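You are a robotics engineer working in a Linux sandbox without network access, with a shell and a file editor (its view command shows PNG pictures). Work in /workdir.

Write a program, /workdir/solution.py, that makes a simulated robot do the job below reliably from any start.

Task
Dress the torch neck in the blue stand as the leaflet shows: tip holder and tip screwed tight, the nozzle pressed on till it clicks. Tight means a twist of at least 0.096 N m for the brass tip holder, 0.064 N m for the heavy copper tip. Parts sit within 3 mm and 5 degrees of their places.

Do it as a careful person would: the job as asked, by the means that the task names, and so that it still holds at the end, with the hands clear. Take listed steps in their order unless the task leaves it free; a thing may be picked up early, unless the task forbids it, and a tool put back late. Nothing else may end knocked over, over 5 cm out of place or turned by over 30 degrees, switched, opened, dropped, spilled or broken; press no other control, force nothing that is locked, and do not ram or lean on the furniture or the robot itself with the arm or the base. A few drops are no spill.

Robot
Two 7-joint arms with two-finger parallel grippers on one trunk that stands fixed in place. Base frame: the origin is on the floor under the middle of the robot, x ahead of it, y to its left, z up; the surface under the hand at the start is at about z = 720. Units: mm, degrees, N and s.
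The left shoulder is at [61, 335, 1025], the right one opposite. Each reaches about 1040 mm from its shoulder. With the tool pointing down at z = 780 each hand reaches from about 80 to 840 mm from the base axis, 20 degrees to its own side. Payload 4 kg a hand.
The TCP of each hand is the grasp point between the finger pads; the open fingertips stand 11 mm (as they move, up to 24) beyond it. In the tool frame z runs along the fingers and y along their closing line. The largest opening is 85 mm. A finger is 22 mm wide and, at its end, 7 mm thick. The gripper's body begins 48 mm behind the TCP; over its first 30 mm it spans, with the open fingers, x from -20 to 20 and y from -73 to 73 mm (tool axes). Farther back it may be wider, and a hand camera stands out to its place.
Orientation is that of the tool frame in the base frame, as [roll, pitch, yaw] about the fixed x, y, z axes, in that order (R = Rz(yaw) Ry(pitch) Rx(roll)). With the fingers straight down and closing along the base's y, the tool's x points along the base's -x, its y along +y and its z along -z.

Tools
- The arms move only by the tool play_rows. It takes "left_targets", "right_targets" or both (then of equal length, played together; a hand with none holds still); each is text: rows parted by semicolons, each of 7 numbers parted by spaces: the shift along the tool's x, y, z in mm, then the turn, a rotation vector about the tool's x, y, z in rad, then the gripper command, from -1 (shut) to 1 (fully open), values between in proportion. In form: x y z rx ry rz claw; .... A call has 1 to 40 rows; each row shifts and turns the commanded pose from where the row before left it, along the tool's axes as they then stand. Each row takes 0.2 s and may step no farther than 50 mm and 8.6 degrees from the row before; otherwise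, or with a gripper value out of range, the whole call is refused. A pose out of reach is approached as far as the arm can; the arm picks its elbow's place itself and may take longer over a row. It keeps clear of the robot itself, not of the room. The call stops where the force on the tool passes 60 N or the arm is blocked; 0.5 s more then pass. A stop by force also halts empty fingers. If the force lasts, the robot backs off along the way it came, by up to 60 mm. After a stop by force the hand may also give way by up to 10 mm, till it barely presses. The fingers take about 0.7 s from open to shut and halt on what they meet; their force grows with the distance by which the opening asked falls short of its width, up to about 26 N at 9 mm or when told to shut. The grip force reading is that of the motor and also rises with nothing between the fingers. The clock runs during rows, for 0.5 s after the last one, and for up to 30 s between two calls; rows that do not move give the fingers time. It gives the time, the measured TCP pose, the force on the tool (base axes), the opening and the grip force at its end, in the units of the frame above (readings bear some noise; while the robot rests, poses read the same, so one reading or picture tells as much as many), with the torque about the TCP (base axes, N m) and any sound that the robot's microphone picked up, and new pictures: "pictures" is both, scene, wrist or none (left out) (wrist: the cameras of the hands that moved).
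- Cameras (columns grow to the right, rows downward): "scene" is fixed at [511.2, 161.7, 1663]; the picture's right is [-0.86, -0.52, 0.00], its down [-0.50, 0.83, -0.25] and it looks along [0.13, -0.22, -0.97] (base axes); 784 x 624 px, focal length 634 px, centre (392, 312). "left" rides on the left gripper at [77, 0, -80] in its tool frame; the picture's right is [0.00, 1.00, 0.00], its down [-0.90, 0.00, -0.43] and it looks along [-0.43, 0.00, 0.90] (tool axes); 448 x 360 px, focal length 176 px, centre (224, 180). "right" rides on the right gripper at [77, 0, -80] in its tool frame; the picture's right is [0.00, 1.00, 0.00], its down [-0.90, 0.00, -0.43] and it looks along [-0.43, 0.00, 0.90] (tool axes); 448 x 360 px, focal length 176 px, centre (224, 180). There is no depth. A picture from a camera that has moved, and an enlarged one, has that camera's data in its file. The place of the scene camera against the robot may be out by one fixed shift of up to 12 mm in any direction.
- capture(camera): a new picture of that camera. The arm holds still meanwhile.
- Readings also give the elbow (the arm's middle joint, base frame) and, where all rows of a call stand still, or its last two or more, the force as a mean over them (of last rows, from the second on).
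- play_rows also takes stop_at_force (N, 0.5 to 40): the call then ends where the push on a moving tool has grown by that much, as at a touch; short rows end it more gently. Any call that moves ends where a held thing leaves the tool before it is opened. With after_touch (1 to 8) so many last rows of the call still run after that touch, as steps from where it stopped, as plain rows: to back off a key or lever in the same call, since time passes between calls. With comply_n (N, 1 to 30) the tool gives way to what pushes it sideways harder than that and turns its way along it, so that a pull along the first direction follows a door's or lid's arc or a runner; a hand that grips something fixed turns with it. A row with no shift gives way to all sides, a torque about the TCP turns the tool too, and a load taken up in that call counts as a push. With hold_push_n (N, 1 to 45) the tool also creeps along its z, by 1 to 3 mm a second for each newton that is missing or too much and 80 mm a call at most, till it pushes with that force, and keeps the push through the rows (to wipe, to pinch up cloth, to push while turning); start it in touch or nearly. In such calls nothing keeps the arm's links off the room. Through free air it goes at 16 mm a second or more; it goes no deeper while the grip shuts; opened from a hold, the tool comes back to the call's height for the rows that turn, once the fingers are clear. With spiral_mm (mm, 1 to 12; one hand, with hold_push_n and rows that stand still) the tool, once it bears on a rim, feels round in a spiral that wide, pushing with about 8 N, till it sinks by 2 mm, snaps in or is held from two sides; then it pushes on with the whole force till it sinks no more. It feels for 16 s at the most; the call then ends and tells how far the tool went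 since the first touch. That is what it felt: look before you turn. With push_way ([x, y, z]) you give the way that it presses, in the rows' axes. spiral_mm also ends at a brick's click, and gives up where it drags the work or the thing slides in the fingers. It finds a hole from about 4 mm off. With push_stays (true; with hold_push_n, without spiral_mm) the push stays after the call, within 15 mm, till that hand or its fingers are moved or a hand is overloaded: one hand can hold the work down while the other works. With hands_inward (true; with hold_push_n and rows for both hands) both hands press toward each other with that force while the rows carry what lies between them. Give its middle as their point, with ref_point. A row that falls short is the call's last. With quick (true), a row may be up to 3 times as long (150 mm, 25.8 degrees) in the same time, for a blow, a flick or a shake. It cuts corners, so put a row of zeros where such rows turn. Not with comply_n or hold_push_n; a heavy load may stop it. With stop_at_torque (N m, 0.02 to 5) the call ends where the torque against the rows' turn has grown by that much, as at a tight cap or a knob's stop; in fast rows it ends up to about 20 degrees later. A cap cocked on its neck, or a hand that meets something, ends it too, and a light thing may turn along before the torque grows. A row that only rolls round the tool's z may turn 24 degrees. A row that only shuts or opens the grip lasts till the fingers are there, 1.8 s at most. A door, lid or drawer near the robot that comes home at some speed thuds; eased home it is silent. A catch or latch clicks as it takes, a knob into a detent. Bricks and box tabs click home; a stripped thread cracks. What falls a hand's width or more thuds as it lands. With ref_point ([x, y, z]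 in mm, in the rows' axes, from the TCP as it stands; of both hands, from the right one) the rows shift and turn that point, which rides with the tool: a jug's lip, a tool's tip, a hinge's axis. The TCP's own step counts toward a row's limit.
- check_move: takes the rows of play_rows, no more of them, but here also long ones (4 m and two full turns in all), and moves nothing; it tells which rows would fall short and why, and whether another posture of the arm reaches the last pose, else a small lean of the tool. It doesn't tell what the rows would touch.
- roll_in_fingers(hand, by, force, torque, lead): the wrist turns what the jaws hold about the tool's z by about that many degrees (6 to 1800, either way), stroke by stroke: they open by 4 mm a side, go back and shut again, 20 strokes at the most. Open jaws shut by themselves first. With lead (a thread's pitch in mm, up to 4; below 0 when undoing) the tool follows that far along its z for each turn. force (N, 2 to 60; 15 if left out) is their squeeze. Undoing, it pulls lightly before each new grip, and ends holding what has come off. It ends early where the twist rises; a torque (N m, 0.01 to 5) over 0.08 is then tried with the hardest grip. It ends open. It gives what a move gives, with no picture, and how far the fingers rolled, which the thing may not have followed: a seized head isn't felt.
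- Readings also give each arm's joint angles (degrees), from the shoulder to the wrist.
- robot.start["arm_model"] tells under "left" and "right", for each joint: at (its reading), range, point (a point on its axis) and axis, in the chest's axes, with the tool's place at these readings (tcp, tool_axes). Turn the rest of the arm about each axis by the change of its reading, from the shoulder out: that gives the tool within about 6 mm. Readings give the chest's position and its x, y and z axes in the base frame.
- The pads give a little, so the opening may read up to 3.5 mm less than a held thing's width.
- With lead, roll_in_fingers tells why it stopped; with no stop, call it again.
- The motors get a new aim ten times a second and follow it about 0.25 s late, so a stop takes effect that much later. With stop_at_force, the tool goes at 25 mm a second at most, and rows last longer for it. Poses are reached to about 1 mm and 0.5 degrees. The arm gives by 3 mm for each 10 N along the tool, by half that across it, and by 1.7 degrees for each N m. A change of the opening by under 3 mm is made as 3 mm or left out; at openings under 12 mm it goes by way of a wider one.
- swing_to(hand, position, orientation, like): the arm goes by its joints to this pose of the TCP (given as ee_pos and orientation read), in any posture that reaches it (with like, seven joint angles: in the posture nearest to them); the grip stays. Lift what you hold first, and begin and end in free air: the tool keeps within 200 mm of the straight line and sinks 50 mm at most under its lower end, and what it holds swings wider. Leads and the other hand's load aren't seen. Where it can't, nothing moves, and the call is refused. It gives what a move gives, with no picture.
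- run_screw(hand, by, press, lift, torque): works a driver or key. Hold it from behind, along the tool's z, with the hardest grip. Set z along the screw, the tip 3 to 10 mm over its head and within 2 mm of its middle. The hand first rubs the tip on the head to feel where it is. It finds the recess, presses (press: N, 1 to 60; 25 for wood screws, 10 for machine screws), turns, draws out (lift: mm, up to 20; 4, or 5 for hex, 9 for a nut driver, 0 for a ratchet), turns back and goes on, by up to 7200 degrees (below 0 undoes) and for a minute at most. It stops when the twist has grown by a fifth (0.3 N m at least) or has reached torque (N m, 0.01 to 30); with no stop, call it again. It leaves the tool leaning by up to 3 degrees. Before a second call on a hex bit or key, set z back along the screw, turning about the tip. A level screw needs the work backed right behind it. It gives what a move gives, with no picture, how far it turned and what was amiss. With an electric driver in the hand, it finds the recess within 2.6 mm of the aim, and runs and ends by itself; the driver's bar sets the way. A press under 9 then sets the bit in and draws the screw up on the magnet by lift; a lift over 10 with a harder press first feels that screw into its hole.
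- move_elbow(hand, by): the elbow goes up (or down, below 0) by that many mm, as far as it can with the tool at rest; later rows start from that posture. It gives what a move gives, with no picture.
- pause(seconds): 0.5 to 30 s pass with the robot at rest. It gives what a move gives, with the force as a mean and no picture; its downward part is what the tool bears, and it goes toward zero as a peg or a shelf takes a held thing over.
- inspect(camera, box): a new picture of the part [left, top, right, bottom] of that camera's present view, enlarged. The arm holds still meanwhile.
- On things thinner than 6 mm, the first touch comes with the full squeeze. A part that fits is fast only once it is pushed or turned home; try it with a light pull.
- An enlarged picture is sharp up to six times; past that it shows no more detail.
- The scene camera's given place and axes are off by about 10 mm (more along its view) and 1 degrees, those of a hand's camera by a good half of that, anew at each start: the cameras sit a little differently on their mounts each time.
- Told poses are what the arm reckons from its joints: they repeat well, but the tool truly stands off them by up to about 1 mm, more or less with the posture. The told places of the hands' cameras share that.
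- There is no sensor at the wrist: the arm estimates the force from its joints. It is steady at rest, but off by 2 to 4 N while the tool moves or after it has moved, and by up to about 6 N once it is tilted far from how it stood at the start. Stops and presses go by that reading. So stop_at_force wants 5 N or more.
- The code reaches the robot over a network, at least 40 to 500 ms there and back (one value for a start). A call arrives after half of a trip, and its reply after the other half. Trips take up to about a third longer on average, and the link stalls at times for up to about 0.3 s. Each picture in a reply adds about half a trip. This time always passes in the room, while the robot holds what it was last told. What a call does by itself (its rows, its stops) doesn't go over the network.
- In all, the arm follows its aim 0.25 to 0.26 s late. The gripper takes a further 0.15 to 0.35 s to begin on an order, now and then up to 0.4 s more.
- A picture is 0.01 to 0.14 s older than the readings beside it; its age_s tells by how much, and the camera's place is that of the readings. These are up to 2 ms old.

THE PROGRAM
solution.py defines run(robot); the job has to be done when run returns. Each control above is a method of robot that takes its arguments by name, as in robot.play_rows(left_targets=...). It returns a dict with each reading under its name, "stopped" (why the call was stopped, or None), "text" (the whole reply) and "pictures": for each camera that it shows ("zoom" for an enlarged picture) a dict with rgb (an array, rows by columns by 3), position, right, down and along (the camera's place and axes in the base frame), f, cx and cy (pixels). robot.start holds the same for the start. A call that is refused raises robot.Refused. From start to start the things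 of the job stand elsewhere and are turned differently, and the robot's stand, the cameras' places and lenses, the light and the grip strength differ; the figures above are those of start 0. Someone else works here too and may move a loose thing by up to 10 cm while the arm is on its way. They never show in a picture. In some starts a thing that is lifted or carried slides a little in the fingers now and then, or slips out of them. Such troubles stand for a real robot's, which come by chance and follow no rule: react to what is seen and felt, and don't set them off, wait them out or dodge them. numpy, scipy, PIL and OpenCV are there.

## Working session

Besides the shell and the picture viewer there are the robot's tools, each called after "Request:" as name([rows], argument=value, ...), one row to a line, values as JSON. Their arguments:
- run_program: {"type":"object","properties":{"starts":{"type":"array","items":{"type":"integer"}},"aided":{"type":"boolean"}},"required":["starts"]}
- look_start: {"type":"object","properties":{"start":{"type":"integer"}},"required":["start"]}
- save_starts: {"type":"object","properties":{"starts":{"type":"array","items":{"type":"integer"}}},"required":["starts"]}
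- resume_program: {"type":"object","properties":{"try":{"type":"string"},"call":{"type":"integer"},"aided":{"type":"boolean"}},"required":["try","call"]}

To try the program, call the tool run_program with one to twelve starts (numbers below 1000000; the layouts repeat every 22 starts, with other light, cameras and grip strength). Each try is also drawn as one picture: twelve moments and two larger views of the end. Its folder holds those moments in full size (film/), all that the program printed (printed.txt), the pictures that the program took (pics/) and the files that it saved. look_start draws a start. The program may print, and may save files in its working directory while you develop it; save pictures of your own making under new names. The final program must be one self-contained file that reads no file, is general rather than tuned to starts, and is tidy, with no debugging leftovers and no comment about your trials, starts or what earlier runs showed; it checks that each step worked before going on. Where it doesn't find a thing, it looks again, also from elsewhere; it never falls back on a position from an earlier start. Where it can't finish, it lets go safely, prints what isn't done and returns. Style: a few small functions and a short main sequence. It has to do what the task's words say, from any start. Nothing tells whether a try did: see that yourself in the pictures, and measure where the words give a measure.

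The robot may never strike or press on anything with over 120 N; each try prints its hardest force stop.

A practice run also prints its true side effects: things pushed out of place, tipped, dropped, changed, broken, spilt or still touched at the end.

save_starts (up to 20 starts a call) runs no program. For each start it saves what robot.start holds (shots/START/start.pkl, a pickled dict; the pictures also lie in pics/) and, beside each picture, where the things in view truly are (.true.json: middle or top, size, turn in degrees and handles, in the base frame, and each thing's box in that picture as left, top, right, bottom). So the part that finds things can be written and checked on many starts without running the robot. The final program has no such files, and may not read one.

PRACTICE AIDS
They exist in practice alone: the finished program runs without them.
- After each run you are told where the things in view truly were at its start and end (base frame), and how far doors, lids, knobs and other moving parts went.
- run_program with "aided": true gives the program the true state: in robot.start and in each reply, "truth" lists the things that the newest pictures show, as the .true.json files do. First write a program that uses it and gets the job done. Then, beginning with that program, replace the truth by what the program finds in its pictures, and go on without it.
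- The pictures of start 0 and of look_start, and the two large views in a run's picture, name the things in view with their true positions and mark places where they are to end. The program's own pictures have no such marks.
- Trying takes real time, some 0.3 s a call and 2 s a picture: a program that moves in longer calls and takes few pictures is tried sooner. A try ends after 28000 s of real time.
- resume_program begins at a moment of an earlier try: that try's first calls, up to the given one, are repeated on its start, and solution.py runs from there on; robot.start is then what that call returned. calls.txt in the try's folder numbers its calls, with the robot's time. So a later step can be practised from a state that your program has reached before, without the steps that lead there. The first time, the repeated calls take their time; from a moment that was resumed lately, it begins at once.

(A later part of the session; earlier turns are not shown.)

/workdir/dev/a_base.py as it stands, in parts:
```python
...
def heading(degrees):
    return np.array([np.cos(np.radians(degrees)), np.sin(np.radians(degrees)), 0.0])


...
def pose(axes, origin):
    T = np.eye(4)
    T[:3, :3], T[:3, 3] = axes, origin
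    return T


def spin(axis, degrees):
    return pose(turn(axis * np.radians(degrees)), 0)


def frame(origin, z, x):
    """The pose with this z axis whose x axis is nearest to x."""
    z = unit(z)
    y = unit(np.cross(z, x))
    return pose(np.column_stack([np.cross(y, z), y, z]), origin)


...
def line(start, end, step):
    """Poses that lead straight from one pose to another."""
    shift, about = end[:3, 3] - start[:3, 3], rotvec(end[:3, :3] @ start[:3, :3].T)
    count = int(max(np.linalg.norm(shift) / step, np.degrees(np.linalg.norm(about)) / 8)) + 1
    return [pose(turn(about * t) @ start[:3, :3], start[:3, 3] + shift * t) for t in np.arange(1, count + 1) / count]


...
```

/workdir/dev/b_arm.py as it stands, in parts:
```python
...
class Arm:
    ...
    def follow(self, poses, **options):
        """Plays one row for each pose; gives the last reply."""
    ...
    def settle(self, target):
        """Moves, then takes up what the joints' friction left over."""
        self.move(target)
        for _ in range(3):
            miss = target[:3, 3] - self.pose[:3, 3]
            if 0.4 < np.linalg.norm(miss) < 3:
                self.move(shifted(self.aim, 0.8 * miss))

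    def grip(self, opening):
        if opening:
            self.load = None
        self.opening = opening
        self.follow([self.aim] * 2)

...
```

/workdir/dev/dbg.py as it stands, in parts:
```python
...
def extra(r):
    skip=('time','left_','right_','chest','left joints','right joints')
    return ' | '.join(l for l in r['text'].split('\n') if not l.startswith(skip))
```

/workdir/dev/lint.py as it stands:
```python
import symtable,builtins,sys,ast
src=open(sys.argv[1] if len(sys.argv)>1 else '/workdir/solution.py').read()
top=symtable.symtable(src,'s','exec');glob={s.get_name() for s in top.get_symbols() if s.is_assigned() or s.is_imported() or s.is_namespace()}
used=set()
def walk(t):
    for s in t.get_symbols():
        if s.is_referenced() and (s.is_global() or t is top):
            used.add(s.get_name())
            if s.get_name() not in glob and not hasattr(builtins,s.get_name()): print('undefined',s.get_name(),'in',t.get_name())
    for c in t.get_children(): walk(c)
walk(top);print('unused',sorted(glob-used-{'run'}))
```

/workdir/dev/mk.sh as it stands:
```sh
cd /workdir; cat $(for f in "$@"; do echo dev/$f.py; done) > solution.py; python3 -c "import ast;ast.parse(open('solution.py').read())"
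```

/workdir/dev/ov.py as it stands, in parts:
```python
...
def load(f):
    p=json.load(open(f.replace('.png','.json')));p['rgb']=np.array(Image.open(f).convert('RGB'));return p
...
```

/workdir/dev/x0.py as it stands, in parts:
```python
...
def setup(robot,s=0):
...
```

```bash
cd /workdir/runs; for s in 1 2 5 8 9; do echo == $s; grep -v "hover\|down \|candidates\|calibr\|neck cand" 026_start$s/log.txt | cut -c1-330 | awk -v s=$s '{ if (s!=2 || NR<48) print }' | grep -v "identify spring\|in hand ins\|gripped ins" | head -42; done
```

```text
== 1
[137 315s] identify insulator [686.57 150.81 730.  ] [684.78 151.82 738.64] [-0.   -0.01  1.  ] {'insulator': 0.92}
[137 315s] grasp [('left', 1.21, True, 12, 12)]
[150 352s] trouble the fingers met something beside the insulator ([654.0, 160.0, 738.0], 3) fit_part:1289 fetch:1256 pick_up:1007
[179 390s] identify insulator [684.78 151.82 738.64] [669.86 159.79 726.41] [ 0.99 -0.09  0.05] {'insulator': 0.22}
== 2
[140 327s] identify insulator [728.36 285.87 730.  ] [725.08 284.34 740.55] [0.05 0.13 0.99] {'insulator': 0.49}
[165 359s] identify insulator [728.36 285.87 730.  ] [725.01 284.19 742.  ] [-0.05  0.33  0.94] {'insulator': 0.47}
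[252 459s] identify insulator [ 960.   -413.67  730.  ] [ 949.85 -420.61  726.88] [ 0.1  -0.99  0.13] {'insulator': 0.21}
[277 490s] identify insulator [ 938.51 -348.    730.  ] [ 942.12 -351.58  729.65] [0.65 0.75 0.1 ] {'insulator': 0.35}
[302 523s] identify insulator [ 915.82 -302.29  730.  ] [ 919.71 -305.14  751.32] [0.79 0.56 0.24] {'insulator': 0.43}
[329 560s] identify insulator [724.78 293.19 730.  ] [724.64 283.68 740.52] [-0.01  0.01  1.  ] {'insulator': 0.5}
[329 560s] grasp [('left', 0.99, True, 5, 6)]
[355 614s] neck left [705.9   51.37 800.22] 0.61
[358 622s] trouble the left arm fell short ([686.0, 56.0, 870.0], 3) fit_part:1289 fetch:1259 set_on:1130 move_over:236 move:230 follow:226
[365 645s] laid [592. 122. 720.] 3.47
[393 683s] identify insulator [592. 122. 728.] [589.5  119.59 729.11] [0.01 0.01 1.  ] {'insulator': 0.48}
[393 683s] grasp [('left', 0.99, True, 5, 6)]
[422 748s] neck left [705.99  50.97 799.64] 0.63
[427 762s] lowered insulator 0 0 True 30.72 [-12.22   5.68] [0.5 0.  0.3]
[430 766s] lowered insulator 1 0 True 30.52 [-11.11   5.47] [-0.8 -0.6  1.4]
[433 771s] lowered insulator -1 0 True 30.43 [-10.97   5.87] [ 1.4 -0.5  1.3]
[436 776s] lowered insulator 0 1 True 30.53 [-11.07   6.27] [-1.5  0.   1.5]
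[439 782s] lowered insulator 0 -1 True 30.52 [-11.01   6.37] [0.6 1.6 0.2]
[442 786s] lowered insulator 0 0 True 30.43 [-10.97   5.67] [ 1.2  0.6 -0.7]
[445 791s] lowered insulator 2 0 True 30.33 [-9.87  6.07] [ 0.  -0.2  1.6]
[448 796s] lowered insulator -2 0 True 30.42 [-10.81   5.87] [0.7 0.4 0. ]
[451 801s] lowered insulator 1.5 1.3 True 30.43 [-10.57   6.17] [-0.5  0.5  2. ]
[454 805s] lowered insulator -1.5 -1.3 True 30.33 [-9.97  5.87] [0.  0.  1.3]
[457 810s] lowered insulator 1.5 -1.3 True 30.42 [-10.31   6.17] [ 1.2 -2.2  0.9]
[460 815s] lowered insulator -1.5 1.3 True 30.43 [-10.17   6.27] [0.3 0.8 0.6]
[461 816s] trouble the insulator would not go on ([696.0, 58.0, 840.0], 2) fit_part:1289 fetch:1259 set_on:1149
[462 817s] trouble the left arm fell short ([695.0, 56.0, 849.0], 2) fit_part:1285 let_go:1086 lay_down:1054 swing:287 move:230 follow:226
[463 819s] trouble the left arm fell short ([695.0, 56.0, 859.0], 2) fit_part:1285 let_go:1086 lay_down:1054 swing:287 move:230 follow:226
[464 820s] trouble the left arm fell short ([693.0, 54.0, 868.0], 2) fit_part:1285 let_go:1086 lay_down:1054 swing:287 move:230 follow:226
[471 850s] laid [592. 122. 720.] 2.13
[499 887s] identify insulator [592. 122. 728.] [591.   122.18 725.69] [-0.07  0.01  1.  ] {'insulator': 0.53}
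[499 887s] grasp [('left', 0.86, True, 2, 6)]
[527 938s] neck left [705.79  51.22 799.76] 0.62
[529 941s] trouble the insulator has turned in the fingers ([664.0, 115.0, 907.0], 5) fit_part:1289 fetch:1259 set_on:1129 upright:1120
[532 956s] laid [592. 122. 720.] 2.79
[560 995s] identify insulator [592. 122. 728.] [591.83 119.1  728.41] [ 0.06 -0.    1.  ] {'insulator': 0.52}
[560 995s] grasp [('left', 0.92, True, 3, 6)]
[581 1048s] trouble the insulator has turned in the fingers ([591.0, 122.0, 756.0], 0) fit_part:1289 fetch:1259 set_on:1127 upright:1120
[587 1077s] laid [592. 122. 720.] 1.96
[615 1114s] identify insulator [592. 122. 728.] [590.27 120.81 727.78] [0.01 0.01 1.  ] {'insulator': 0.49}
== 5
[141 322s] identify insulator [860.9 445.4 730. ] [863.89 448.88 726.16] [0. 0. 1.] {'insulator': 0.88}
[141 322s] grasp [('left', 1.4, True, 20, 20)]
[169 377s] neck left [737.85 142.65 797.51] 0.89
[177 395s] lowered insulator 0 0 True 0.43 [ 0.38 -0.22] [0.  0.7 1. ]
[186 407s] sits insulator [ 0.35 -0.55  1.14] 1.02 0.67
[186 407s] DONE insulator ([738.0, 143.0, 804.0], 180)
[240 489s] grasp [('left', 1.54, True, 6, 6)]
[259 528s] gripped spring 0.92 19.6 19.1 [ 5.89 -0.25 22.25]
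[260 530s] trouble the spring has turned in the fingers ([608.0, 247.0, 755.0], 0) fit_part:1289 fetch:1259 set_on:1127 upright:1120
[264 549s] laid [588. 168. 720.] -0.29
[292 586s] grasp [('left', 1.41, True, 6, 6)]
[311 625s] gripped spring 0.91 20.0 19.1 [ 2.1  -0.39 20.87]
[321 650s] neck left [738.16 142.5  797.51] 0.84
[323 652s] in hand spring 0.96 0.57 [ 0.23 -0.59 -0.6 ] [ 0.01 -0.58 -0.32] 0.6 20.0
[329 665s] lowered spring 0 0 True 12.04 [-0.03  0.46] [-0.1 -0.8  0.5]
[339 684s] sits spring [-0.1   0.01 12.59] 1.66 0.73
[339 684s] DONE spring ([738.0, 143.0, 815.0], 0)
[365 717s] identify holder [567.16 360.63 730.  ] [567.08 361.34 727.82] [-0.5  -0.86 -0.11] {'holder': 0.86}
[365 717s] grasp [('left', 1.02, True, 6, 90)]
[385 763s] gripped holder 0.84 12.9 12.4 [-11.32   0.23  19.58]
[398 789s] neck left [738.3  142.58 797.07] 0.76
[400 791s] in hand holder 0.77 0.45 [-1.36  0.22  0.65] [-0.59  0.2  -0.18] 1.01 12.9
[404 799s] lowered holder 0 0 True 28.83 [-0.27  0.23] [ 1.  -2.1  1.6]
[417 824s] sits holder [-0.43 -0.04 28.41] 0.46 0.74
[423 833s] neck left [737.79 142.41 797.26] 0.59
[604 1239s] screwed holder left 10 60 2412.38 52!/-0.07/19.6/2 22!/-0.02/19.6/2 27!/0.09/19.2/2 96!/0.06/16.6/4 53!/0.08/16.6/2 98!/0.08/16.6/2 156/-0.07/16.6/2 4!/0.24/16.6/3 187/-0.09/16.6/1 119/-0.06/16.6/1 119/0.20/16.6/1 41!/0.15/16.6/3 7!/0.13/17.0/3 213!/0.09/16.6/3 108/-0.10/16.6/3 120/-0.11/16.6/4 86!/-0.36/16.6/1 7!/-0
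[614 1256s] sits holder [-0.9   0.67 26.49] 0.93 0.52
[614 1256s] trouble the holder is not home yet ([737.0, 145.0, 835.0], 0) fit_part:1291 fasten:1276
[620 1266s] sits holder [-0.85  0.87 26.35] 0.66 0.48
[626 1273s] neck left [736.54 144.19 797.5 ] 0.5
[814 1615s] screwed holder left 10 60 2455.55 30!/-0.11/17.0/3 3!/-0.01/17.0/3 66!/0.15/17.0/2 60!/-0.14/16.6/3 62!/-0.18/16.6/2 64!/-0.23/16.6/3 46!/-0.02/18.9/3 79!/0.02/16.6/2 62!/-0.10/16.6/2 61!/0.06/16.6/3 62!/-0.01/16.6/3 78!/-0.02/17.0/2 64!/0.05/17.0/2 42!/-0.05/19.2/4 81!/-0.17/16.6/3 62!/0.03/16.6/3 63!/-0.16/16.6/3 6
[825 1636s] sits holder [-0.32  0.09 28.22] 1.67 0.51
[825 1636s] trouble the holder is not home yet ([735.0, 147.0, 835.0], 0) fit_part:1291 fasten:1276
[825 1636s] the holder could not be fitted run:1307 fit_part:1296
== 8
[143 334s] identify insulator [565.97 215.   730.  ] [568.23 216.18 737.85] [ 0.01 -0.    1.  ] {'insulator': 0.94}
[143 334s] grasp [('left', 1.21, True, 11, 12)]
[170 410s] neck left [729.74  28.78 797.38] 0.94
[175 423s] lowered insulator 0 0 True 9.55 [0.18 0.11] [ 2.2 -0.3  2.5]
[185 445s] sits insulator [ 0.38 -0.39  0.89] 0.77 0.76
[185 445s] DONE insulator ([730.0, 29.0, 804.0], 0)
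[238 528s] grasp [('left', 2.22, True, 18, 60)]
[254 572s] gripped spring 0.83 19.5 19.1 [-7.86  0.19 20.26]
[266 596s] neck left [730.04  28.78 796.87] 0.87
[268 598s] in hand spring 0.97 0.57 [0.04 0.18 0.77] [0.22 0.17 0.55] 0.29 19.5
[274 610s] lowered spring 0 0 True 20.42 [ 0.2  -0.04] [ 0.5 -0.5 -1.1]
[285 630s] sits spring [ 0.15 -0.28 12.95] 0.97 0.76
[285 630s] DONE spring ([730.0, 29.0, 815.0], 0)
[311 666s] identify holder [579.1  289.03 730.  ] [581.78 288.26 739.59] [-0.94 -0.32 -0.1 ] {'holder': 0.76}
[311 666s] grasp [('left', 1.8, True, 6, 90)]
[329 713s] gripped holder 0.9 12.8 12.4 [-15.68   0.32  20.71]
[342 739s] neck left [729.74  28.72 796.8 ] 0.8
[344 741s] in hand holder 0.83 0.11 [-0.57  0.12  0.4 ] [-0.04  0.1  -0.15] 0.74 12.8
[351 755s] lowered holder 0 0 True 28.75 [-0.17 -0.41] [-0.1 -2.4  0.5]
[364 780s] sits holder [ 0.21 -0.28 29.26] 0.39 0.78
[370 789s] neck left [730.13  28.4  797.41] 0.67
[399 853s] trouble row 1 steps farther than a row can; nothing moved ([725.0, 28.0, 840.0], 0) fit_part:1291 fasten:1272 screw_tight:1200 follow:221 g:1335 call:67 _answer:53
[402 858s] trouble the left arm fell short ([725.0, 28.0, 840.0], 0) fit_part:1291 fasten:1267 height_on_neck:1173 side_views:1096 swing:287 move:230 follow:226
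[412 877s] sits holder [-1.48 -0.69 18.46] 0.4 0.3
[412 877s] trouble the holder is not on the neck ([725.0, 28.0, 840.0], 0) fit_part:1291 fasten:1267 height_on_neck:1181
[438 912s] identify holder [581.78 288.26 739.59] [567.53 274.08 731.39] [ 0.8  -0.31  0.51] {'holder': 0.09}
== 9
[142 322s] identify insulator [548.06 230.34 730.  ] [546.95 231.24 726.52] [-0. -0.  1.] {'insulator': 0.94}
[142 322s] grasp [('left', 0.91, True, 0, 0)]
[165 382s] neck left [651.52  -5.38 797.54] 0.91
[173 399s] lowered insulator 0 0 True 0.73 [-0.38  0.2 ] [-1.3  0.7  0.7]
[183 414s] sits insulator [-0.14 -0.21  0.81] 0.77 0.75
[183 414s] DONE insulator ([651.0, -5.0, 804.0], 0)
[208 452s] grasp [('left', 1.48, True, 0, 0)]
[224 488s] gripped spring 0.89 19.6 19.1 [-5.96 -0.11 21.23]
[232 499s] neck left [651.31  -5.39 798.06] 0.81
[234 502s] in hand spring 0.96 0.61 [0.01 0.42 0.72] [0.15 0.42 0.54] 0.44 19.6
[238 511s] lowered spring 0 0 True 20.51 [-0.01 -0.47] [2.1 2.  4.5]
[248 524s] sits spring [ 0.3  -0.04 12.01] 0.87 0.78
[248 524s] DONE spring ([651.0, -5.0, 815.0], 0)
[273 557s] identify holder [711.64 291.24 730.  ] [711.29 290.01 735.02] [ 0.1  -0.88  0.46] {'holder': 0.84}
[273 557s] grasp [('left', 1.14, True, 16, 78)]
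[292 603s] gripped holder 0.88 12.8 12.4 [-10.92   0.01  22.24]
[306 629s] neck left [650.96  -4.85 798.14] 0.82
[308 631s] in hand holder 0.74 1.28 [-1.21  0.57 -0.32] [-1.21  0.57 -0.32] 0.72 12.8
[313 641s] lowered holder 0 0 False 27.54 [ 0.04 -0.32] [-2.5 -0.6  2.2]
[326 664s] sits holder [ 0.56 -0.37 28.11] 0.32 0.74
[334 680s] neck right [651.64  -5.14 797.09] 0.65
[373 756s] trouble row 1 steps farther than a row can; nothing moved ([651.0, -5.0, 840.0], 0) fit_part:1291 fasten:1272 screw_tight:1200 follow:221 g:1335 call:67 _answer:53
[384 774s] sits holder [ 0.36  0.15 27.44] 0.1 0.78
[391 784s] neck right [651.75  -5.11 797.78] 0.59
[527 1054s] trouble row 1 steps farther than a row can; nothing moved ([651.0, -5.0, 835.0], 0) fit_part:1291 fasten:1272 screw_tight:1200 follow:221 g:1335 call:67 _answer:53
[530 1059s] trouble the right arm fell short ([651.0, -5.0, 835.0], 0) fit_part:1291 fasten:1267 height_on_neck:1173 side_views:1096 swing:287 move:230 follow:226
[541 1080s] sits holder [ 0.05  0.08 22.37] 0.21 0.78
[548 1090s] neck right [651.64  -5.21 797.51] 0.56
[575 1128s] trouble row 1 steps farther than a row can; nothing moved ([651.0, -5.0, 835.0], 0) fit_part:1291 fasten:1272 screw_tight:1200 follow:221 g:1335 call:67 _answer:53
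[578 1132s] trouble the right arm fell short ([651.0, -5.0, 835.0], 0) fit_part:1291 fasten:1267 height_on_neck:1173 side_views:1096 swing:287 move:230 follow:226
[581 1136s] trouble the right arm fell short ([651.0, -5.0, 835.0], 0) fit_part:1291 fasten:1267 height_on_neck:1173 side_views:1096 swing:287 move:230 follow:226
[592 1157s] sits holder [ 0.12  0.07 22.47] 0.28 0.78
[599 1168s] neck right [651.69  -5.34 798.11] 0.55
[654 1245s] trouble row 1 steps farther than a row can; nothing moved ([652.0, -5.0, 835.0], 0) fit_part:1291 fasten:1272 screw_tight:1200 follow:221 g:1335 call:67 _answer:53
[657 1249s] trouble the right arm fell short ([652.0, -5.0, 835.0], 0) fit_part:1291 fasten:1267 height_on_neck:1173 side_views:1096 swing:287 move:230 follow:226
[668 1271s] sits holder [ 0.06  0.23 21.77] 0.16 0.8
[675 1281s] neck right [651.6   -5.15 797.65] 0.54
[703 1325s] trouble row 1 steps farther than a row can; nothing moved ([652.0, -5.0, 835.0], 0) fit_part:1291 fasten:1272 screw_tight:1200 follow:221 g:1335 call:67 _answer:53
[703 1325s] the holder could not be fitted run:1307 fit_part:1296
```

```bash
cd /workdir/runs; grep -l roll_in_fingers */calls.txt; for d in 01[0-9]_start0 020_start0 023_start0 024_start0; do echo "$d $(wc -l < $d/printed.txt) $(head -c 150 $d/printed.txt | tr '\n' '|')"; done
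```

```text
010_start0/calls.txt
011_start0/calls.txt
012_start0/calls.txt
013_start0/calls.txt
014_start0/calls.txt
015_start0/calls.txt
016_start0/calls.txt
017_start0/calls.txt
018_start0/calls.txt
019_start0/calls.txt
020_start0/calls.txt
023_start0/calls.txt
024_start0/calls.txt
010_start0 13 at right p [639.9 -53.4 864.1] aimerr [0.  0.3 0.6] q [ 22.  55.  -8.  53.   7.  72. -29.] F [ 1.7 -0.5 -0.4] w 28.3 None|roll right p [639.4 -53.9 86
011_start0 24 12.9 [0.04, 0.35, -0.02]|0 [-0.01, 0.17, 0.12] 13.8  |1 [0.09, 0.17, 0.04] 9.7  [('blue ', [615.0, -71.0, 774.0], 36.0), ('brass', [639.0, -53.0, 835.
012_start0 17 False 0.02 30.2 -0.08 None 0.1|False 0.04 1.6 -0.05 stopped in row 3 (right h 0.1|False 0.07 29.9 -0.08 None 0.1|True 0.08 0.6 -0.17 stopped in row 2 
013_start0 16 False 0.04 (np.float64(-4.7), 0.05, 'stopped in row 3 (ri', [2.2, -0.4, 1.2], 26.0)|False 0.07 (np.float64(-2.5), -0.01, 'stopped in row 3 (ri', [2.0,
014_start0 10 grip right p [ 589.9 -385.8  751.3] aimerr [-0.1  0.2  0.3] q [-8. 50. -4. 88.  4. 42. 93.] F [ 2.4 -1.8  0.6] w 19.1 None|diff 11.899999999999977 [ 1
015_start0 7 [ 590.1 -385.7  751.2] 19.1 0||up right p [ 590.2 -385.3  951.3] aimerr [0.1 0.4 0.1] q [-10.  35.  -6.  76.   4.  70.  93.] F [ 1.8 -0.3  0.2] w 18.9
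016_start0 12 [([639.0, -56.0, 862.0], 0, 162.0)]|diff 18.59999999999991 [ 2.5 -1.9  1.7] stopped in row 7 (right hand): the force on the tool changed by as much as
017_start0 28 [([639.0, -53.0, 866.0], 0, -132.0)]|at right p [639.9 -54.4 880.7] aimerr [-0.6 -0.6  0.3] q [ 22.  54.  -7.  52.   6.  75. -28.] F [ 2.8 -0.5  1.3] 
018_start0 30 at right p [639.9 -53.5 881.5] aimerr [-0.1  0.2  0.5] q [ 23.  54.  -7.  51.   6.  75. -28.] F [ 2.8 -0.1  0.6] w 23.7 None|0 11.5 turned 30.0 dz -0.
019_start0 14 0.12 11.5 turned 120.0 [ 1.5 -1.8  0.2] -0.08  None[(862.0, 88.0)]|0.12 12.0 turned 120.0 [ 3.1 -1.4  0.4] -0.13  None[(862.0, -32.0)]|0.12 12.0 turne
020_start0 15 [[ 6.0000e-02  5.0000e-01 -8.7000e-01  7.0387e+02]| [ 9.0000e-02  8.6000e-01  5.0000e-01 -2.5651e+02]| [ 9.9000e-01 -1.1000e-01  0.0000e+00  7.4651e+0
023_start0 16 [[ 6.1000e-01  0.0000e+00  7.9000e-01  6.3444e+02]| [ 7.9000e-01 -1.0000e-02 -6.1000e-01 -2.1180e+02]| [ 0.0000e+00  1.0000e+00 -1.0000e-02  7.4417e+0
024_start0 12 [924. 177. 734.]|Traceback (most recent call last):|  File "<frozen runpy>", line 203, in _run_module_as_main|  File "<frozen runpy>", line 88, in _ru
```

```bash
cd /workdir/runs; for d in 010 011 012 017 018 019; do echo "== $d"; cut -c1-260 ${d}_start0/printed.txt; done; tail -22 011_start0/solution.py | cut -c1-200; tail -16 018_start0/solution.py | cut -c1-200
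```

```text
== 010
at right p [639.9 -53.4 864.1] aimerr [0.  0.3 0.6] q [ 22.  55.  -8.  53.   7.  72. -29.] F [ 1.7 -0.5 -0.4] w 28.3 None
roll right p [639.4 -53.9 863.1] aimerr [-0.5 -0.2 -0.4] q [ 24.  55.  -4.  53.   3.  73. -27.] F [ 1.9 -0.7  0.1] w 20.0 None
fingers rolled: 360.0 | strokes: 4 [-0.05, 0.23, -0.05] 154.7 [ 1. -0. -0.]
  truth brass tip holder [639.0, -53.0, 840.0] 0 141.0
  truth blue torch neck stand [615.0, -71.0, 774.0] 0 36.0
roll right p [641.  -53.9 860.4] aimerr [ 1.1 -0.2 -3.1] q [  37.   56.   30.   55.  -26.   74. -162.] F [ 1.2 -0.6  0.4] w 20.0 None
fingers rolled: 870.0 | strokes: 6 [0.1, 0.08, -0.06] 215.8 [-0.87 -0.5  -0.01]
  truth brass tip holder [639.0, -53.0, 836.0] 0 -8.0
  truth blue torch neck stand [615.0, -71.0, 774.0] 0 36.0
roll right p [640.1 -54.2 859.7] aimerr [ 0.2 -0.5 -3.8] q [ 24.  55.  -4.  54.   4.  71. -10.] F [ 2.6 -0.6  0.8] w 20.7 the twist at the wrist rose to the torque asked for
fingers rolled: 192.0 | strokes: 4 | stopped: the twist at the wrist rose to the torque asked for [0.03, 0.32, -0.01] 253.1 [0.95 0.31 0.01]
  truth brass tip holder [639.0, -53.0, 835.0] 0 156.0
  truth blue torch neck stand [615.0, -71.0, 774.0] 0 36.0
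== 011
12.9 [0.04, 0.35, -0.02]
0 [-0.01, 0.17, 0.12] 13.8  
1 [0.09, 0.17, 0.04] 9.7  [('blue ', [615.0, -71.0, 774.0], 36.0), ('brass', [639.0, -53.0, 835.0], 155.0)]
2 [0.02, 0.32, 0.04] 5.6  
3 [-0.03, 0.24, -0.03] 1.9  
4 [-0.02, 0.39, 0.0] -2.3  [('blue ', [615.0, -71.0, 774.0], 36.0), ('brass', [639.0, -53.0, 835.0], 154.0)]
5 [0.15, 0.17, -0.16] -6.2  
6 [0.15, 0.12, -0.21] -10.3  
7 [0.03, 0.21, -0.02] -14.3  [('blue ', [615.0, -71.0, 774.0], 36.0), ('brass', [639.0, -53.0, 835.0], 154.0)]
8 [0.21, 0.21, -0.03] -22.3  
9 [0.04, 0.38, -0.07] -30.5  
10 [0.11, 0.1, -0.08] -38.3  [('blue ', [615.0, -71.0, 774.0], 36.0), ('brass', [639.0, -53.0, 835.0], 152.0)]
11 [0.03, 0.48, 0.06] -46.3  
12 [0.21, 0.3, -0.01] -54.2  
13 [0.05, 0.2, -0.08] -62.1  [('blue ', [615.0, -71.0, 774.0], 36.0), ('brass', [639.0, -53.0, 835.0], 151.0)]
Traceback (most recent call last):
  File "solution.py", line 443, in run
    R.grip(22);print(yaw(),robot.last['right_ft_torque'])
                           ~~~~~~~~~~^^^^^^^^^^^^^^^^^^^
KeyError: 'right_ft_torque'
== 012
False 0.02 30.2 -0.08 None 0.1
False 0.04 1.6 -0.05 stopped in row 3 (right h 0.1
False 0.07 29.9 -0.08 None 0.1
True 0.08 0.6 -0.17 stopped in row 2 (right h 25.4
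True 0.11 4.5 -0.17 stopped in row 3 (right h 25.9
True 0.14 10.2 -0.11 stopped in row 6 (right h 25.5
True 0.17 11.3 0.03 stopped in row 7 (right h 25.8
True 0.2 30.2 -0.08 None 25.8
True 0.25 29.9 -0.14 None 25.1
[([615.0, -71.0, 774.0], 36.0), ([639.0, -53.0, 835.0], 152.0)]
[4.8 0.8 1.3] [ 1.7  0.9 -0.1]
[8.4 2.8 1.4] [ 3.4  1.6 -0.1]
[11.   3.1  0.4] [4.4 1.8 0.6]
[12.1  4.7  0.9] [5.2 2.  1.9]
[14.1  5.7 -0.7] [5.4 2.1 2.8]
[13.9  6.2  1.1] [6.7 2.5 3.3]
[([613.0, -72.0, 777.0], 36.0), ([636.0, -56.0, 839.0], 152.0)]
== 017
[([639.0, -53.0, 866.0], 0, -132.0)]
at right p [639.9 -54.4 880.7] aimerr [-0.6 -0.6  0.3] q [ 22.  54.  -7.  52.   6.  75. -28.] F [ 2.8 -0.5  1.3] w 23.7 None
at right p [639.8 -54.2 881. ] aimerr [-0.6 -0.3 -0. ] q [ 16.  56. -25.  51.  21.  76.  54.] F [ 2.5 -0.7  1.4] w 23.7 None
0 12.0 turned -8.0 dz 0.0 [ 2.4 -1.2  1.3] [ 0.8 -3.1  0.9] [0.46, 0.19, -0.1] 25.5 stopped in row 2 (right hand): the torque grew by the amount asked; the commanded pose is now the me
    
1 12.0 turned -150.0 dz -0.1 [ 0.6 -1.8  1.4] [ 0.7 -0.2  2.5] [-0.07, 0.2, 0.05] 26.0 
    [([639.0, -53.0, 866.0], 0, 36.0)]
2 12.0 turned 0.0 dz 0.0 [ 2.7 -2.6  1.2] [ 2.7 -2.3  1.3] [0.5, 0.39, -0.11] 25.8 right hand out of reach, approached as far as the arm can: row 1 (row 1: joint 7 at its end (1 is at
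    
3 12.0 turned 0.0 dz 0.0 [ 1.  -5.9  0.3] [ 1.1 -5.9  0.3] [0.1, 0.46, -0.08] 25.7 right hand out of reach, approached as far as the arm can: row 1 (row 1: joint 7 at its end (1 is at
    [([639.0, -53.0, 866.0], 0, 37.0)]
4 12.0 turned 0.0 dz 0.0 [  1.  -10.2   2.4] [  1.  -10.3   2.4] [0.07, 0.59, -0.06] 25.6 right hand out of reach, approached as far as the arm can: row 1 (row 1: joint 7 at its end (1 is at
    
5 10.8 turned -1.0 dz 0.0 [6.5 7.2 0.7] [6.  5.8 0.1] [0.41, 0.27, -0.19] 26.1 right hand out of reach, approached as far as the arm can: row 1 (row 1: joint 7 at its end (1 is at
    [([646.0, -57.0, 866.0], 0, -125.0)]
6 0.0 turned -5.0 dz -0.4 [ 3.6 -1.5  1. ] [ 0.8 -1.9  0.2] [0.23, 0.31, -0.07] 20.2 right hand out of reach, approached as far as the arm can: row 1 (row 1: joint 7 at its end (1 is at
    
7 0.0 turned 0.0 dz 0.0 [2.5 0.  1. ] [ 2.5 -0.1  1. ] [-0.05, 0.29, -0.11] 20.7 right hand out of reach, approached as far as the arm can: row 1 (row 1: joint 7 at its end (1 is at
    [([645.0, -57.0, 866.0], 0, -98.0)]
8 0.0 turned 0.0 dz 0.0 [ 1.8 -0.7  1.7] [ 1.7 -0.7  1.7] [0.02, 0.22, -0.16] 21.0 right hand out of reach, approached as far as the arm can: row 1 (row 1: joint 7 at its end (1 is at
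    
9 0.0 turned 0.0 dz 0.0 [ 3.7 -1.1  0.1] [ 3.7 -1.   0.2] [0.04, 0.57, -0.02] 20.9 right hand out of reach, approached as far as the arm can: row 1 (row 1: joint 7 at its end (1 is at
    [([645.0, -57.0, 866.0], 0, -98.0)]
10 0.0 turned 0.0 dz 0.0 [ 3.  -1.4  0.6] [ 3.  -1.3  0.6] [0.11, 0.44, -0.09] 20.7 right hand out of reach, approached as far as the arm can: row 1 (row 1: joint 7 at its end (1 is at
    
11 0.0 turned 0.0 dz 0.0 [ 2.2 -2.2 -0.4] [ 2.1 -2.1 -0.5] [0.17, 0.24, -0.12] 21.2 right hand out of reach, approached as far as the arm can: row 1 (row 1: joint 7 at its end (1 is at
    [([645.0, -57.0, 866.0], 0, -98.0)]
111
== 018
at right p [639.9 -53.5 881.5] aimerr [-0.1  0.2  0.5] q [ 23.  54.  -7.  51.   6.  75. -28.] F [ 2.8 -0.1  0.6] w 23.7 None
0 11.5 turned 30.0 dz -0.1 [ 3.7 -1.2  2.4] [ 1.6 -1.5  0.6] [0.36, 0.25, -0.12] 25.9 stopped in row 5 (right hand): the torque grew by the amount asked; the commanded pose is now the me
    
1 12.0 turned 15.0 dz -0.1 [ 2.1 -0.8 -0.3] [ 2.7 -0.1  0.1] [-0.03, 0.28, -0.06] 25.9 stopped in row 4 (right hand): the torque grew by the amount asked; the commanded pose is now the me
    [([639.0, -53.0, 866.0], 0, 179.0)]
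2 12.0 turned 124.0 dz -0.3 [ 2.9 -2.2  1.7] [ 3.1 -1.6  2. ] [0.09, 0.37, -0.15] 25.8 stopped in row 19 (right hand): the torque grew by the amount asked; the commanded pose is now the m
    
3 12.0 turned 160.0 dz -0.1 [0.6 0.6 0. ] [ 1.9 -3.  -0.2] [0.44, 0.21, -0.02] 26.1 
    [([639.0, -53.0, 865.0], 0, -131.0)]
4 11.5 turned 67.0 dz -0.2 [ 1.6 -0.6  0.5] [ 1.7 -2.8  0.8] [0.26, 0.25, -0.12] 25.5 stopped in row 10 (right hand): the torque grew by the amount asked; the commanded pose is now the m
    
5 12.0 turned 26.0 dz -0.1 [ 2.5 -4.1  0.5] [ 3.1 -0.4  0.7] [-0.04, 0.25, -0.1] 25.5 stopped in row 5 (right hand): the torque grew by the amount asked; the commanded pose is now the me
    [([639.0, -53.0, 865.0], 0, 127.0)]
6 12.0 turned 19.0 dz 0.0 [ 2.9 -1.4  0.6] [ 3.  -1.6  1. ] [0.31, 0.41, -0.13] 25.8 stopped in row 4 (right hand): the torque grew by the amount asked; the commanded pose is now the me
    
7 12.0 turned 160.0 dz -0.4 [ 2.2 -0.1  0.6] [2.5 1.5 0.9] [0.09, 0.14, 0.0] 26.4 
    [([639.0, -53.0, 864.0], 0, -70.0)]
8 12.0 turned 160.0 dz -0.3 [ 2.7 -1.4  1.6] [ 0.5 -0.1 -0.4] [-0.02, 0.13, -0.03] 25.7 
    
9 11.5 turned 137.0 dz -0.3 [ 1.9 -0.7 -0.1] [ 2.1 -1.  -0.9] [0.07, 0.42, -0.09] 26.2 stopped in row 21 (right hand): the torque grew by the amount asked; the commanded pose is now the m
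    [([639.0, -53.0, 863.0], 0, -36.0)]
10 12.0 turned 23.0 dz 0.0 [ 3.9 -1.4  0.1] [ 3.1  0.1 -0.2] [-0.08, 0.31, -0.06] 25.5 stopped in row 5 (right hand): the torque grew by the amount asked; the commanded pose is now the me
    
11 12.0 turned 50.0 dz -0.1 [ 3.6 -2.6  1.2] [ 4.2 -1.7  1.5] [0.22, 0.58, -0.07] 25.8 stopped in row 8 (right hand): the torque grew by the amount asked; the commanded pose is now the me
    [([639.0, -53.0, 863.0], 0, -117.0)]
12 12.0 turned 12.0 dz 0.0 [ 2.1  1.3 -0.4] [3.4 0.2 0.9] [0.11, 0.49, 0.04] 25.7 stopped in row 3 (right hand): the torque grew by the amount asked; the commanded pose is now the me
    
13 11.5 turned 21.0 dz 0.0 [ 1.8 -2.6 -0.2] [ 4.  -2.7  2.2] [0.26, 0.45, -0.05] 25.5 stopped in row 5 (right hand): the torque grew by the amount asked; the commanded pose is now the me
    [([639.0, -53.0, 862.0], 0, -152.0)]
93
== 019
0.12 11.5 turned 120.0 [ 1.5 -1.8  0.2] -0.08  None[(862.0, 88.0)]
0.12 12.0 turned 120.0 [ 3.1 -1.4  0.4] -0.13  None[(862.0, -32.0)]
0.12 12.0 turned 59.0 [ 3.8 -0.8  0.7] 0.06 stopped in row 16 (r None[(861.0, -91.0)]
0.12 12.0 turned 39.0 [ 1.2 -0.7  1.3] -0.1 stopped in row 11 (r None[(861.0, -125.0)]
0.1 12.0 turned 7.0 [ 1.9 -1.7  0.1] -0.22 stopped in row 3 (ri None[(861.0, -128.0)]
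0.1 12.0 turned 1.0 [3.1 0.4 0.7] -0.11 stopped in row 2 (ri None[(861.0, -130.0)]
0.14 11.5 turned 2.0 [ 1.7 -0.6  0.2] -0.14 stopped in row 2 (ri None[(861.0, -131.0)]
0.14 11.5 turned 30.0 [ 1.9 -0.4  0.2] -0.16 stopped in row 9 (ri None[(861.0, -134.0)]
0.17 12.0 turned 12.0 [ 2.7 -1.4  0.6] -0.04 stopped in row 4 (ri None[(861.0, -135.0)]
0.17 12.0 turned 120.0 [ 1.7 -2.3  1. ] -0.02  None[(861.0, -135.0)]
0.2 12.0 turned 120.0 [ 3.2 -0.3 -1.6] 0.09  None[(861.0, -135.0)]
0.25 12.0 turned 120.0 [ 3.8 -1.7  0.3] -0.05  None[(861.0, -135.0)]
5 12.0 turned 120.0 [ 2.  -2.8  1.3] 0.09  None[(861.0, -135.0)]
82
S={'left':np.array([639.37,-53.24,797.4]),'right':np.array([639.97,-54.38,796.7])}
def park(a): a.swing(frame(np.array([520,330*a.side,1000.]),-Z,X))
def watch(R,h=20):
    z=unit(np.array([.55,.6,-.25]));p=S['right']+Z*h
    R.swing(frame(p-z*110-Z*15,z,Z))
def tr(robot,name):
    for t in robot.truth:
        if name in t['name']: print('  truth',t['name'],t['centre'],t.get('tilt'),t.get('yaw'))
def run(robot):
    robot,L,R=setup(robot)
    def yaw():
        robot.capture(camera='left');return [(t['name'][:5],t['centre'],t['yaw']) for t in robot.truth if 'holder' in t['name'] or 'stand' in t['name']]
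    R.grip(0)
    print(R.width,robot.last['right_ft_torque'])
    for k in range(14):
        r=R.move(R.aim@pose(turn(Z*np.radians(4 if k<8 else 8)),np.zeros(3)));print(k,r['right_ft_torque'],r['right_orientation'][2],extra(r), yaw() if k%3==1 else '')
    R.grip(22);print(yaw(),robot.last['right_ft_torque'])
    R.grip(0)
    out=unit((R.pivots[1]-R.pose[:3,3])*[1,1,0])
    for k in range(6):
        r=R.move(shifted(R.aim,out*2),1);st('pull',R,r)
    print(yaw())
    def see(n='tip',h=60,half=32):
        L.look(S['left']+Z*h,half)
        return [(t['centre'],t['tilt'],t['yaw']) for t in robot.truth if t['name'].endswith(n)]
    R.grip(24)
    at=lambda a,h: frame(S['right']+Z*(60+24+h),-Z,heading(a))
    R.settle(at(0,0));st('at',R)
    h=0
    for k in range(14):
        R.settle(at(60,h))
        R.grip(0);w=R.width;z0=R.pose[2,3];f0=R.force;q0=R.joints[6]
        r=R.follow([at(60-a,h-1.25*a/360) for a in range(8,177,8)],stop_at_torque=0.08)
        t=np.degrees(q0-R.joints[6]);h-=1.25*t/360
        print(k,w,'turned',t.round(),'dz',round(R.pose[2,3]-z0,1),f0,R.force,r['right_ft_torque'],r['right_finger_force'],extra(r)[:100])
        R.grip(20)
        print('   ',see() if k%2 else '')
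    print(robot.n)
```

```bash
cd /workdir/runs; head -5 026_start2/log.txt; echo; grep -h calibrated 026_*/log.txt | cut -c1-100; awk '$1>=355 && $1<=358 || $1>=422 && $1<=427' 026_start2/trace.txt | cut -c1-230; awk '$1>=395 && $1<=403' 026_start8/trace.txt | cut -c1-260
```

```text
[33 33s] neck candidate 0.71 [708.06  45.87 809.8 ]
[73 136s] calibrated right [706.37  52.39 797.18] 0.9 [-2.43  2.08 -6.59] 11
[115 292s] calibrated left [705.96  51.42 798.06] 0.64 [ 2.17 -0.09 -9.02] 11
[115 292s] candidates insulator [(0.7, 728.0, 286.0), (0.2, 898.0, -457.0), (0.14, 480.0, 446.0), (0.11, 898.0, -428.0)]
[140 327s] identify insulator [728.36 285.87 730.  ] [725.08 284.34 740.55] [0.05 0.13 0.99] {'insulator': 0.49}

[72 117s] calibrated right [640.3  -54.72 796.99] 0.78 [-0.03 -4.16 -3.4 ] 11
[113 213s] calibrated left [639.37 -53.14 797.35] 0.81 [2.35 0.05 2.14] 11
[71 130s] calibrated right [ 635.36 -126.77  796.99] 0.88 [ 4.72 -1.5   9.56] 11
[112 283s] calibrated left [ 635.71 -128.    797.85] 0.87 [-3.73 -3.91 -5.1 ] 11
[72 133s] calibrated right [ 645.51 -131.35  796.85] 0.9 [ 5.4  -1.28 10.29] 11
[113 238s] calibrated left [ 646.68 -130.37  797.29] 0.84 [ 3.45 -3.81 -8.48] 11
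[73 136s] calibrated right [706.37  52.39 797.18] 0.9 [-2.43  2.08 -6.59] 11
[115 292s] calibrated left [705.96  51.42 798.06] 0.64 [ 2.17 -0.09 -9.02] 11
[74 122s] calibrated right [632.3   39.52 797.08] 0.9 [ 0.75 -2.14  6.39] 11
[114 211s] calibrated left [633.37  39.58 797.17] 0.84 [-6.88 -4.21 -1.22] 11
[74 133s] calibrated right [738.03 142.93 796.81] 0.9 [2.82 6.16 8.69] 11
[116 290s] calibrated left [737.97 142.51 797.45] 0.87 [0.47 0.96 8.03] 11
[74 118s] calibrated right [639.16  60.03 796.26] 0.85 [-4.19 -2.51 -3.44] 11
[113 204s] calibrated left [638.76  61.33 797.61] 0.75 [ 3.85  0.54 -9.36] 11
[76 139s] calibrated right [729.86  28.55 797.01] 0.91 [ 3.   -5.67  8.3 ] 11
[117 237s] calibrated left [729.96  28.62 797.09] 0.86 [-2.47 -1.62 -8.76] 11
[75 136s] calibrated right [651.71  -5.03 797.41] 0.87 [0.85 1.12 8.86] 11
[116 288s] calibrated left [651.6   -5.38 797.69] 0.89 [ 5.16  0.41 -6.92] 11
358 play_rows left 621.6 [682.3, 54.9, 891.6] [179.1, 8.3, 179.8] F [-1.1, 0.4, 0.2] w 20.1 J [49.9, 74.4, 95.1, 52.8, -80.2, 95.0, -175.1] [331.0, 26.2, 1131.9] 
425 play_rows left 755.9 [689.7, 56.0, 887.5] [179.5, 7.1, 178.2] F [-0.3, 1.0, -0.4] w 19.5 J [47.5, 72.8, 89.2, 49.3, -76.3, 93.4, -175.3] [341.0, 40.0, 1143.0] 
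426 play_rows left 757.0 [689.8, 57.4, 872.2] [179.5, 7.1, 178.3] F [-0.7, 1.9, -0.8] w 19.5 J [47.9, 74.3, 89.8, 50.9, -77.8, 92.6, -174.3] [341.2, 36.1, 1133.0] 
427 play_rows left 761.8 [690.3, 56.8, 855.7] [179.5, 7.0, 178.3] F [-0.2, 1.9, -0.5] w 19.5 J [48.2, 75.4, 88.7, 51.9, -77.9, 90.9, -173.9] [340.9, 33.1, 1124.9] stopped in row 19 (left hand): the force on the tool changed by as 
395 play_rows left 844.0 [728.3, 32.4, 848.6] [-178.2, -9.9, -113.2] F [1.2, 0.5, 0.1] w 28.5 J [19.2, 78.1, -14.5, 5.0, 4.3, 95.6, 91.5] [450.1, 200.0, 1112.9] 
396 play_rows left 847.5 [725.7, 34.0, 847.9] [-178.3, -9.8, -116.8] F [-0.3, 0.0, -0.7] w 28.5 J [19.5, 79.2, -12.6, 2.3, 2.5, 97.8, 95.2] [451.1, 197.1, 1104.8] 
397 play_rows left 849.4 [727.1, 31.3, 848.6] [-177.9, -9.8, -116.8] F [8.1, -4.7, -1.3] w 17.2 J [19.6, 79.3, -12.6, 2.0, 2.4, 97.6, 95.1] [450.9, 196.0, 1104.0] 
398 play_rows left 850.8 [725.1, 31.2, 848.8] [-177.5, -9.8, -120.8] F [8.1, -6.8, -0.3] w 17.2 J [19.7, 79.3, -12.6, 2.0, 2.4, 98.0, 99.0] [450.9, 196.0, 1104.0] 
399 play_rows left 852.9 [725.2, 31.1, 848.7] [-177.5, -9.8, -120.7] F [-1.2, -0.8, -1.5] w 28.5 J [19.7, 79.4, -12.6, 1.8, 2.4, 98.0, 98.9] [451.0, 195.8, 1102.8] 
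400 play_rows REFUSED row 1 steps farther than a row can; nothing moved {'left_targets': '0.25758 -1.13654 0.16334 -0.08447 0.00000 0.47907 -0.34118; 0.02591 0.31732 -0.02716 0.02273 0.00000 -0.12891 -0.34118; 0.02591 0.31732 -0.02716 0.02273 -0.00000 -0.12891
400 play_rows left 854.9 [725.2, 31.2, 848.7] [-177.5, -9.8, -120.7] F [-1.2, -0.7, -1.6] w 34.5 J [19.7, 79.4, -12.6, 1.8, 2.4, 98.0, 98.9] [451.0, 195.8, 1102.8] 
401 play_rows left 856.8 [723.6, 38.3, 869.3] [-177.5, -9.6, -120.7] F [1.3, 1.0, -2.7] w 34.5 J [19.3, 77.4, -6.4, 2.4, -3.7, 99.5, 99.2] [449.0, 200.2, 1117.2] 
402 play_rows left 858.4 [721.1, 39.7, 890.8] [-177.1, -9.3, -121.0] F [-0.7, 0.0, -1.9] w 34.5 J [19.4, 75.8, -5.5, 2.1, -4.5, 100.9, 99.2] [446.1, 200.1, 1129.0] 
403 play_rows left 860.1 [721.0, 39.6, 890.6] [-177.1, -9.3, -121.0] F [-0.8, 0.0, -1.9] w 40.5 J [19.4, 75.8, -5.5, 2.1, -4.5, 100.9, 99.2] [446.1, 200.1, 1129.0] 
```

```bash
cd /workdir/runs; tail -1 010_start0/calls.txt; tail -1 019_start0/calls.txt; tail -12 010_start0/solution.py | cut -c1-220; cat ../dev/dbg.py; python3 - <<'E'
import pickle,glob
d=pickle.load(open(sorted(glob.glob('/workdir/runs/026_start3/k*sits_holder.pkl'))[-1],'rb'));print(d['truth'])
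print([[round(float(v),2) for v in m[0][:3,3]] for m in pickle.load(open('/workdir/dev/mounts2.pkl','rb')).values()])
E
```

```text
86 253.3 s inspect
323 650.6 s inspect
def tr(robot,name):
    for t in robot.truth:
        if name in t['name']: print('  truth',t['name'],t['centre'],t.get('tilt'),t.get('yaw'))
def run(robot):
    robot,L,R=setup(robot)
    L.move(shifted(L.aim,-L.aim[:3,2]*30+Z*10))
    R.move(shifted(R.aim,Z*100-R.aim[:3,2]*60))
    G=frame(S['right']+Z*(29+14+24),-Z,X)
    R.swing(shifted(G,Z*50));R.grip(28);R.settle(G);st('at',R)
    for k in range(3):
        r=R.read(robot.roll_in_fingers(hand='right',by=360 if k==0 else 1800,force=15,torque=0.14,lead=1.5));st('roll',R,r);print(extra(r),r['right_ft_torque'],r['time'],R.pose[:3,0].round(2))
        L.look(S['left']+Z*35,30);tr(robot,'holder');tr(robot,'stand')


import pickle, time
class Spy:
    def __init__(s, robot):
        s.r=robot; s.start=robot.start; s.Refused=robot.Refused; s.n=0; s.log=[]; s.truth=robot.start.get('truth'); s.verbose=False
    def __getattr__(s,name):
        f=getattr(s.r,name)
        def g(**k):
            s.n+=1
            r=f(**k)
            s.last=r
            if r.get('truth'): s.truth=r['truth']
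            return r
        return g
def st(tag,a,r=None):
    print(tag,a.name,'p',a.pose[:3,3].round(1),'aimerr',(a.pose[:3,3]-a.aim[:3,3]).round(1),'q',np.degrees(a.joints).round(),'F',a.force,'w',a.width, (r or {}).get('stopped'))
def extra(r):
    skip=('time','left_','right_','chest','left joints','right joints')
    return ' | '.join(l for l in r['text'].split('\n') if not l.startswith(skip))
{'name': 'brass tip holder', 'centre': [633.0, 39.0, 835.0], 'size': [17.0, 20.0, 30.0], 'yaw': 122.0, 'tilt': 0, 'foot_top_z': [820.0, 850.0]}
[[3.01, -1.66, -8.22], [-2.9, 2.15, -6.63]]
```

```bash
cd /workdir/dev; cat > t6.py <<'E'

def run(robot):
    robot,L,R=setup(robot)
    L.other,R.other=R,L
    tz=lambda r: r['right_ft_torque'][2]
    def rest(n=3,s=.5): return [tz(robot.pause(seconds=s)) for _ in range(n)]
    def yaw():
        robot.inspect(camera='left',box=[150,100,300,220]);robot.capture(camera='left');return [t['yaw'] for t in robot.truth if 'holder' in t['name']]
    print(robot.pause(seconds=2)['text'])
    print('rest .5',rest(6),'rest 2',rest(5,2),yaw())
    R.grip(24)
    a0=np.degrees(np.arctan2(R.pose[1,0],R.pose[0,0]))
    at=lambda a,h: frame(S['right']+Z*(h+24),-Z,heading(a0+a))
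    R.settle(at(0,38))
    for k in range(6):
        R.settle(at(0,38));R.grip(0);b=rest(1)
        r=R.follow([at(-a,38) for a in ((8,16,24,32) if k<3 else range(4,33,4))]+[at(-32,38)]*(k%2)*3)
        c=[tz(r)]+rest();w=R.width;ff=r['right_finger_force']
        R.grip(20);o=[tz(robot.last)]+rest()
        print('round',w,ff,'before',b,'held',c,'open',o,round(np.mean(c)-np.mean(o),3),yaw() if k%3==0 else '')
    R.grip(28)
    for k,(s,d) in enumerate(((0,6),(0,12),(0,18),(0,24),(0,32),(0,40),(0,52))):
        R.settle(at(s,38));R.settle(at(s,25.5));R.grip(0);w0=R.width;b=rest(1)
        r=R.follow(line(R.aim,spin(Z,-d)@pose(R.aim[:3,:3],0)+pose(np.zeros((3,3)),R.aim[:3,3])-np.diag([0,0,0,1]),5))
        c=[tz(r)]+rest();w=R.width
        R.grip(28);o=[tz(robot.last)]+rest()
        print('hex',d,w0,w,'before',b,'held',c,'open',o,round(np.mean(c)-np.mean(o),3),extra(r)[:80])
    print(yaw())
E
sh mk.sh a_base b_arm c_fit dbg x0 t6; python3 lint.py
```

```text
unused ['Lost', 'NamedTuple', 'Shape', 'TABLE', 'along', 'angle', 'cKDTree', 'fit', 'namedtuple', 'os', 'park', 'reach_of', 'st', 'suppress', 'time', 'tr', 'watch']
```

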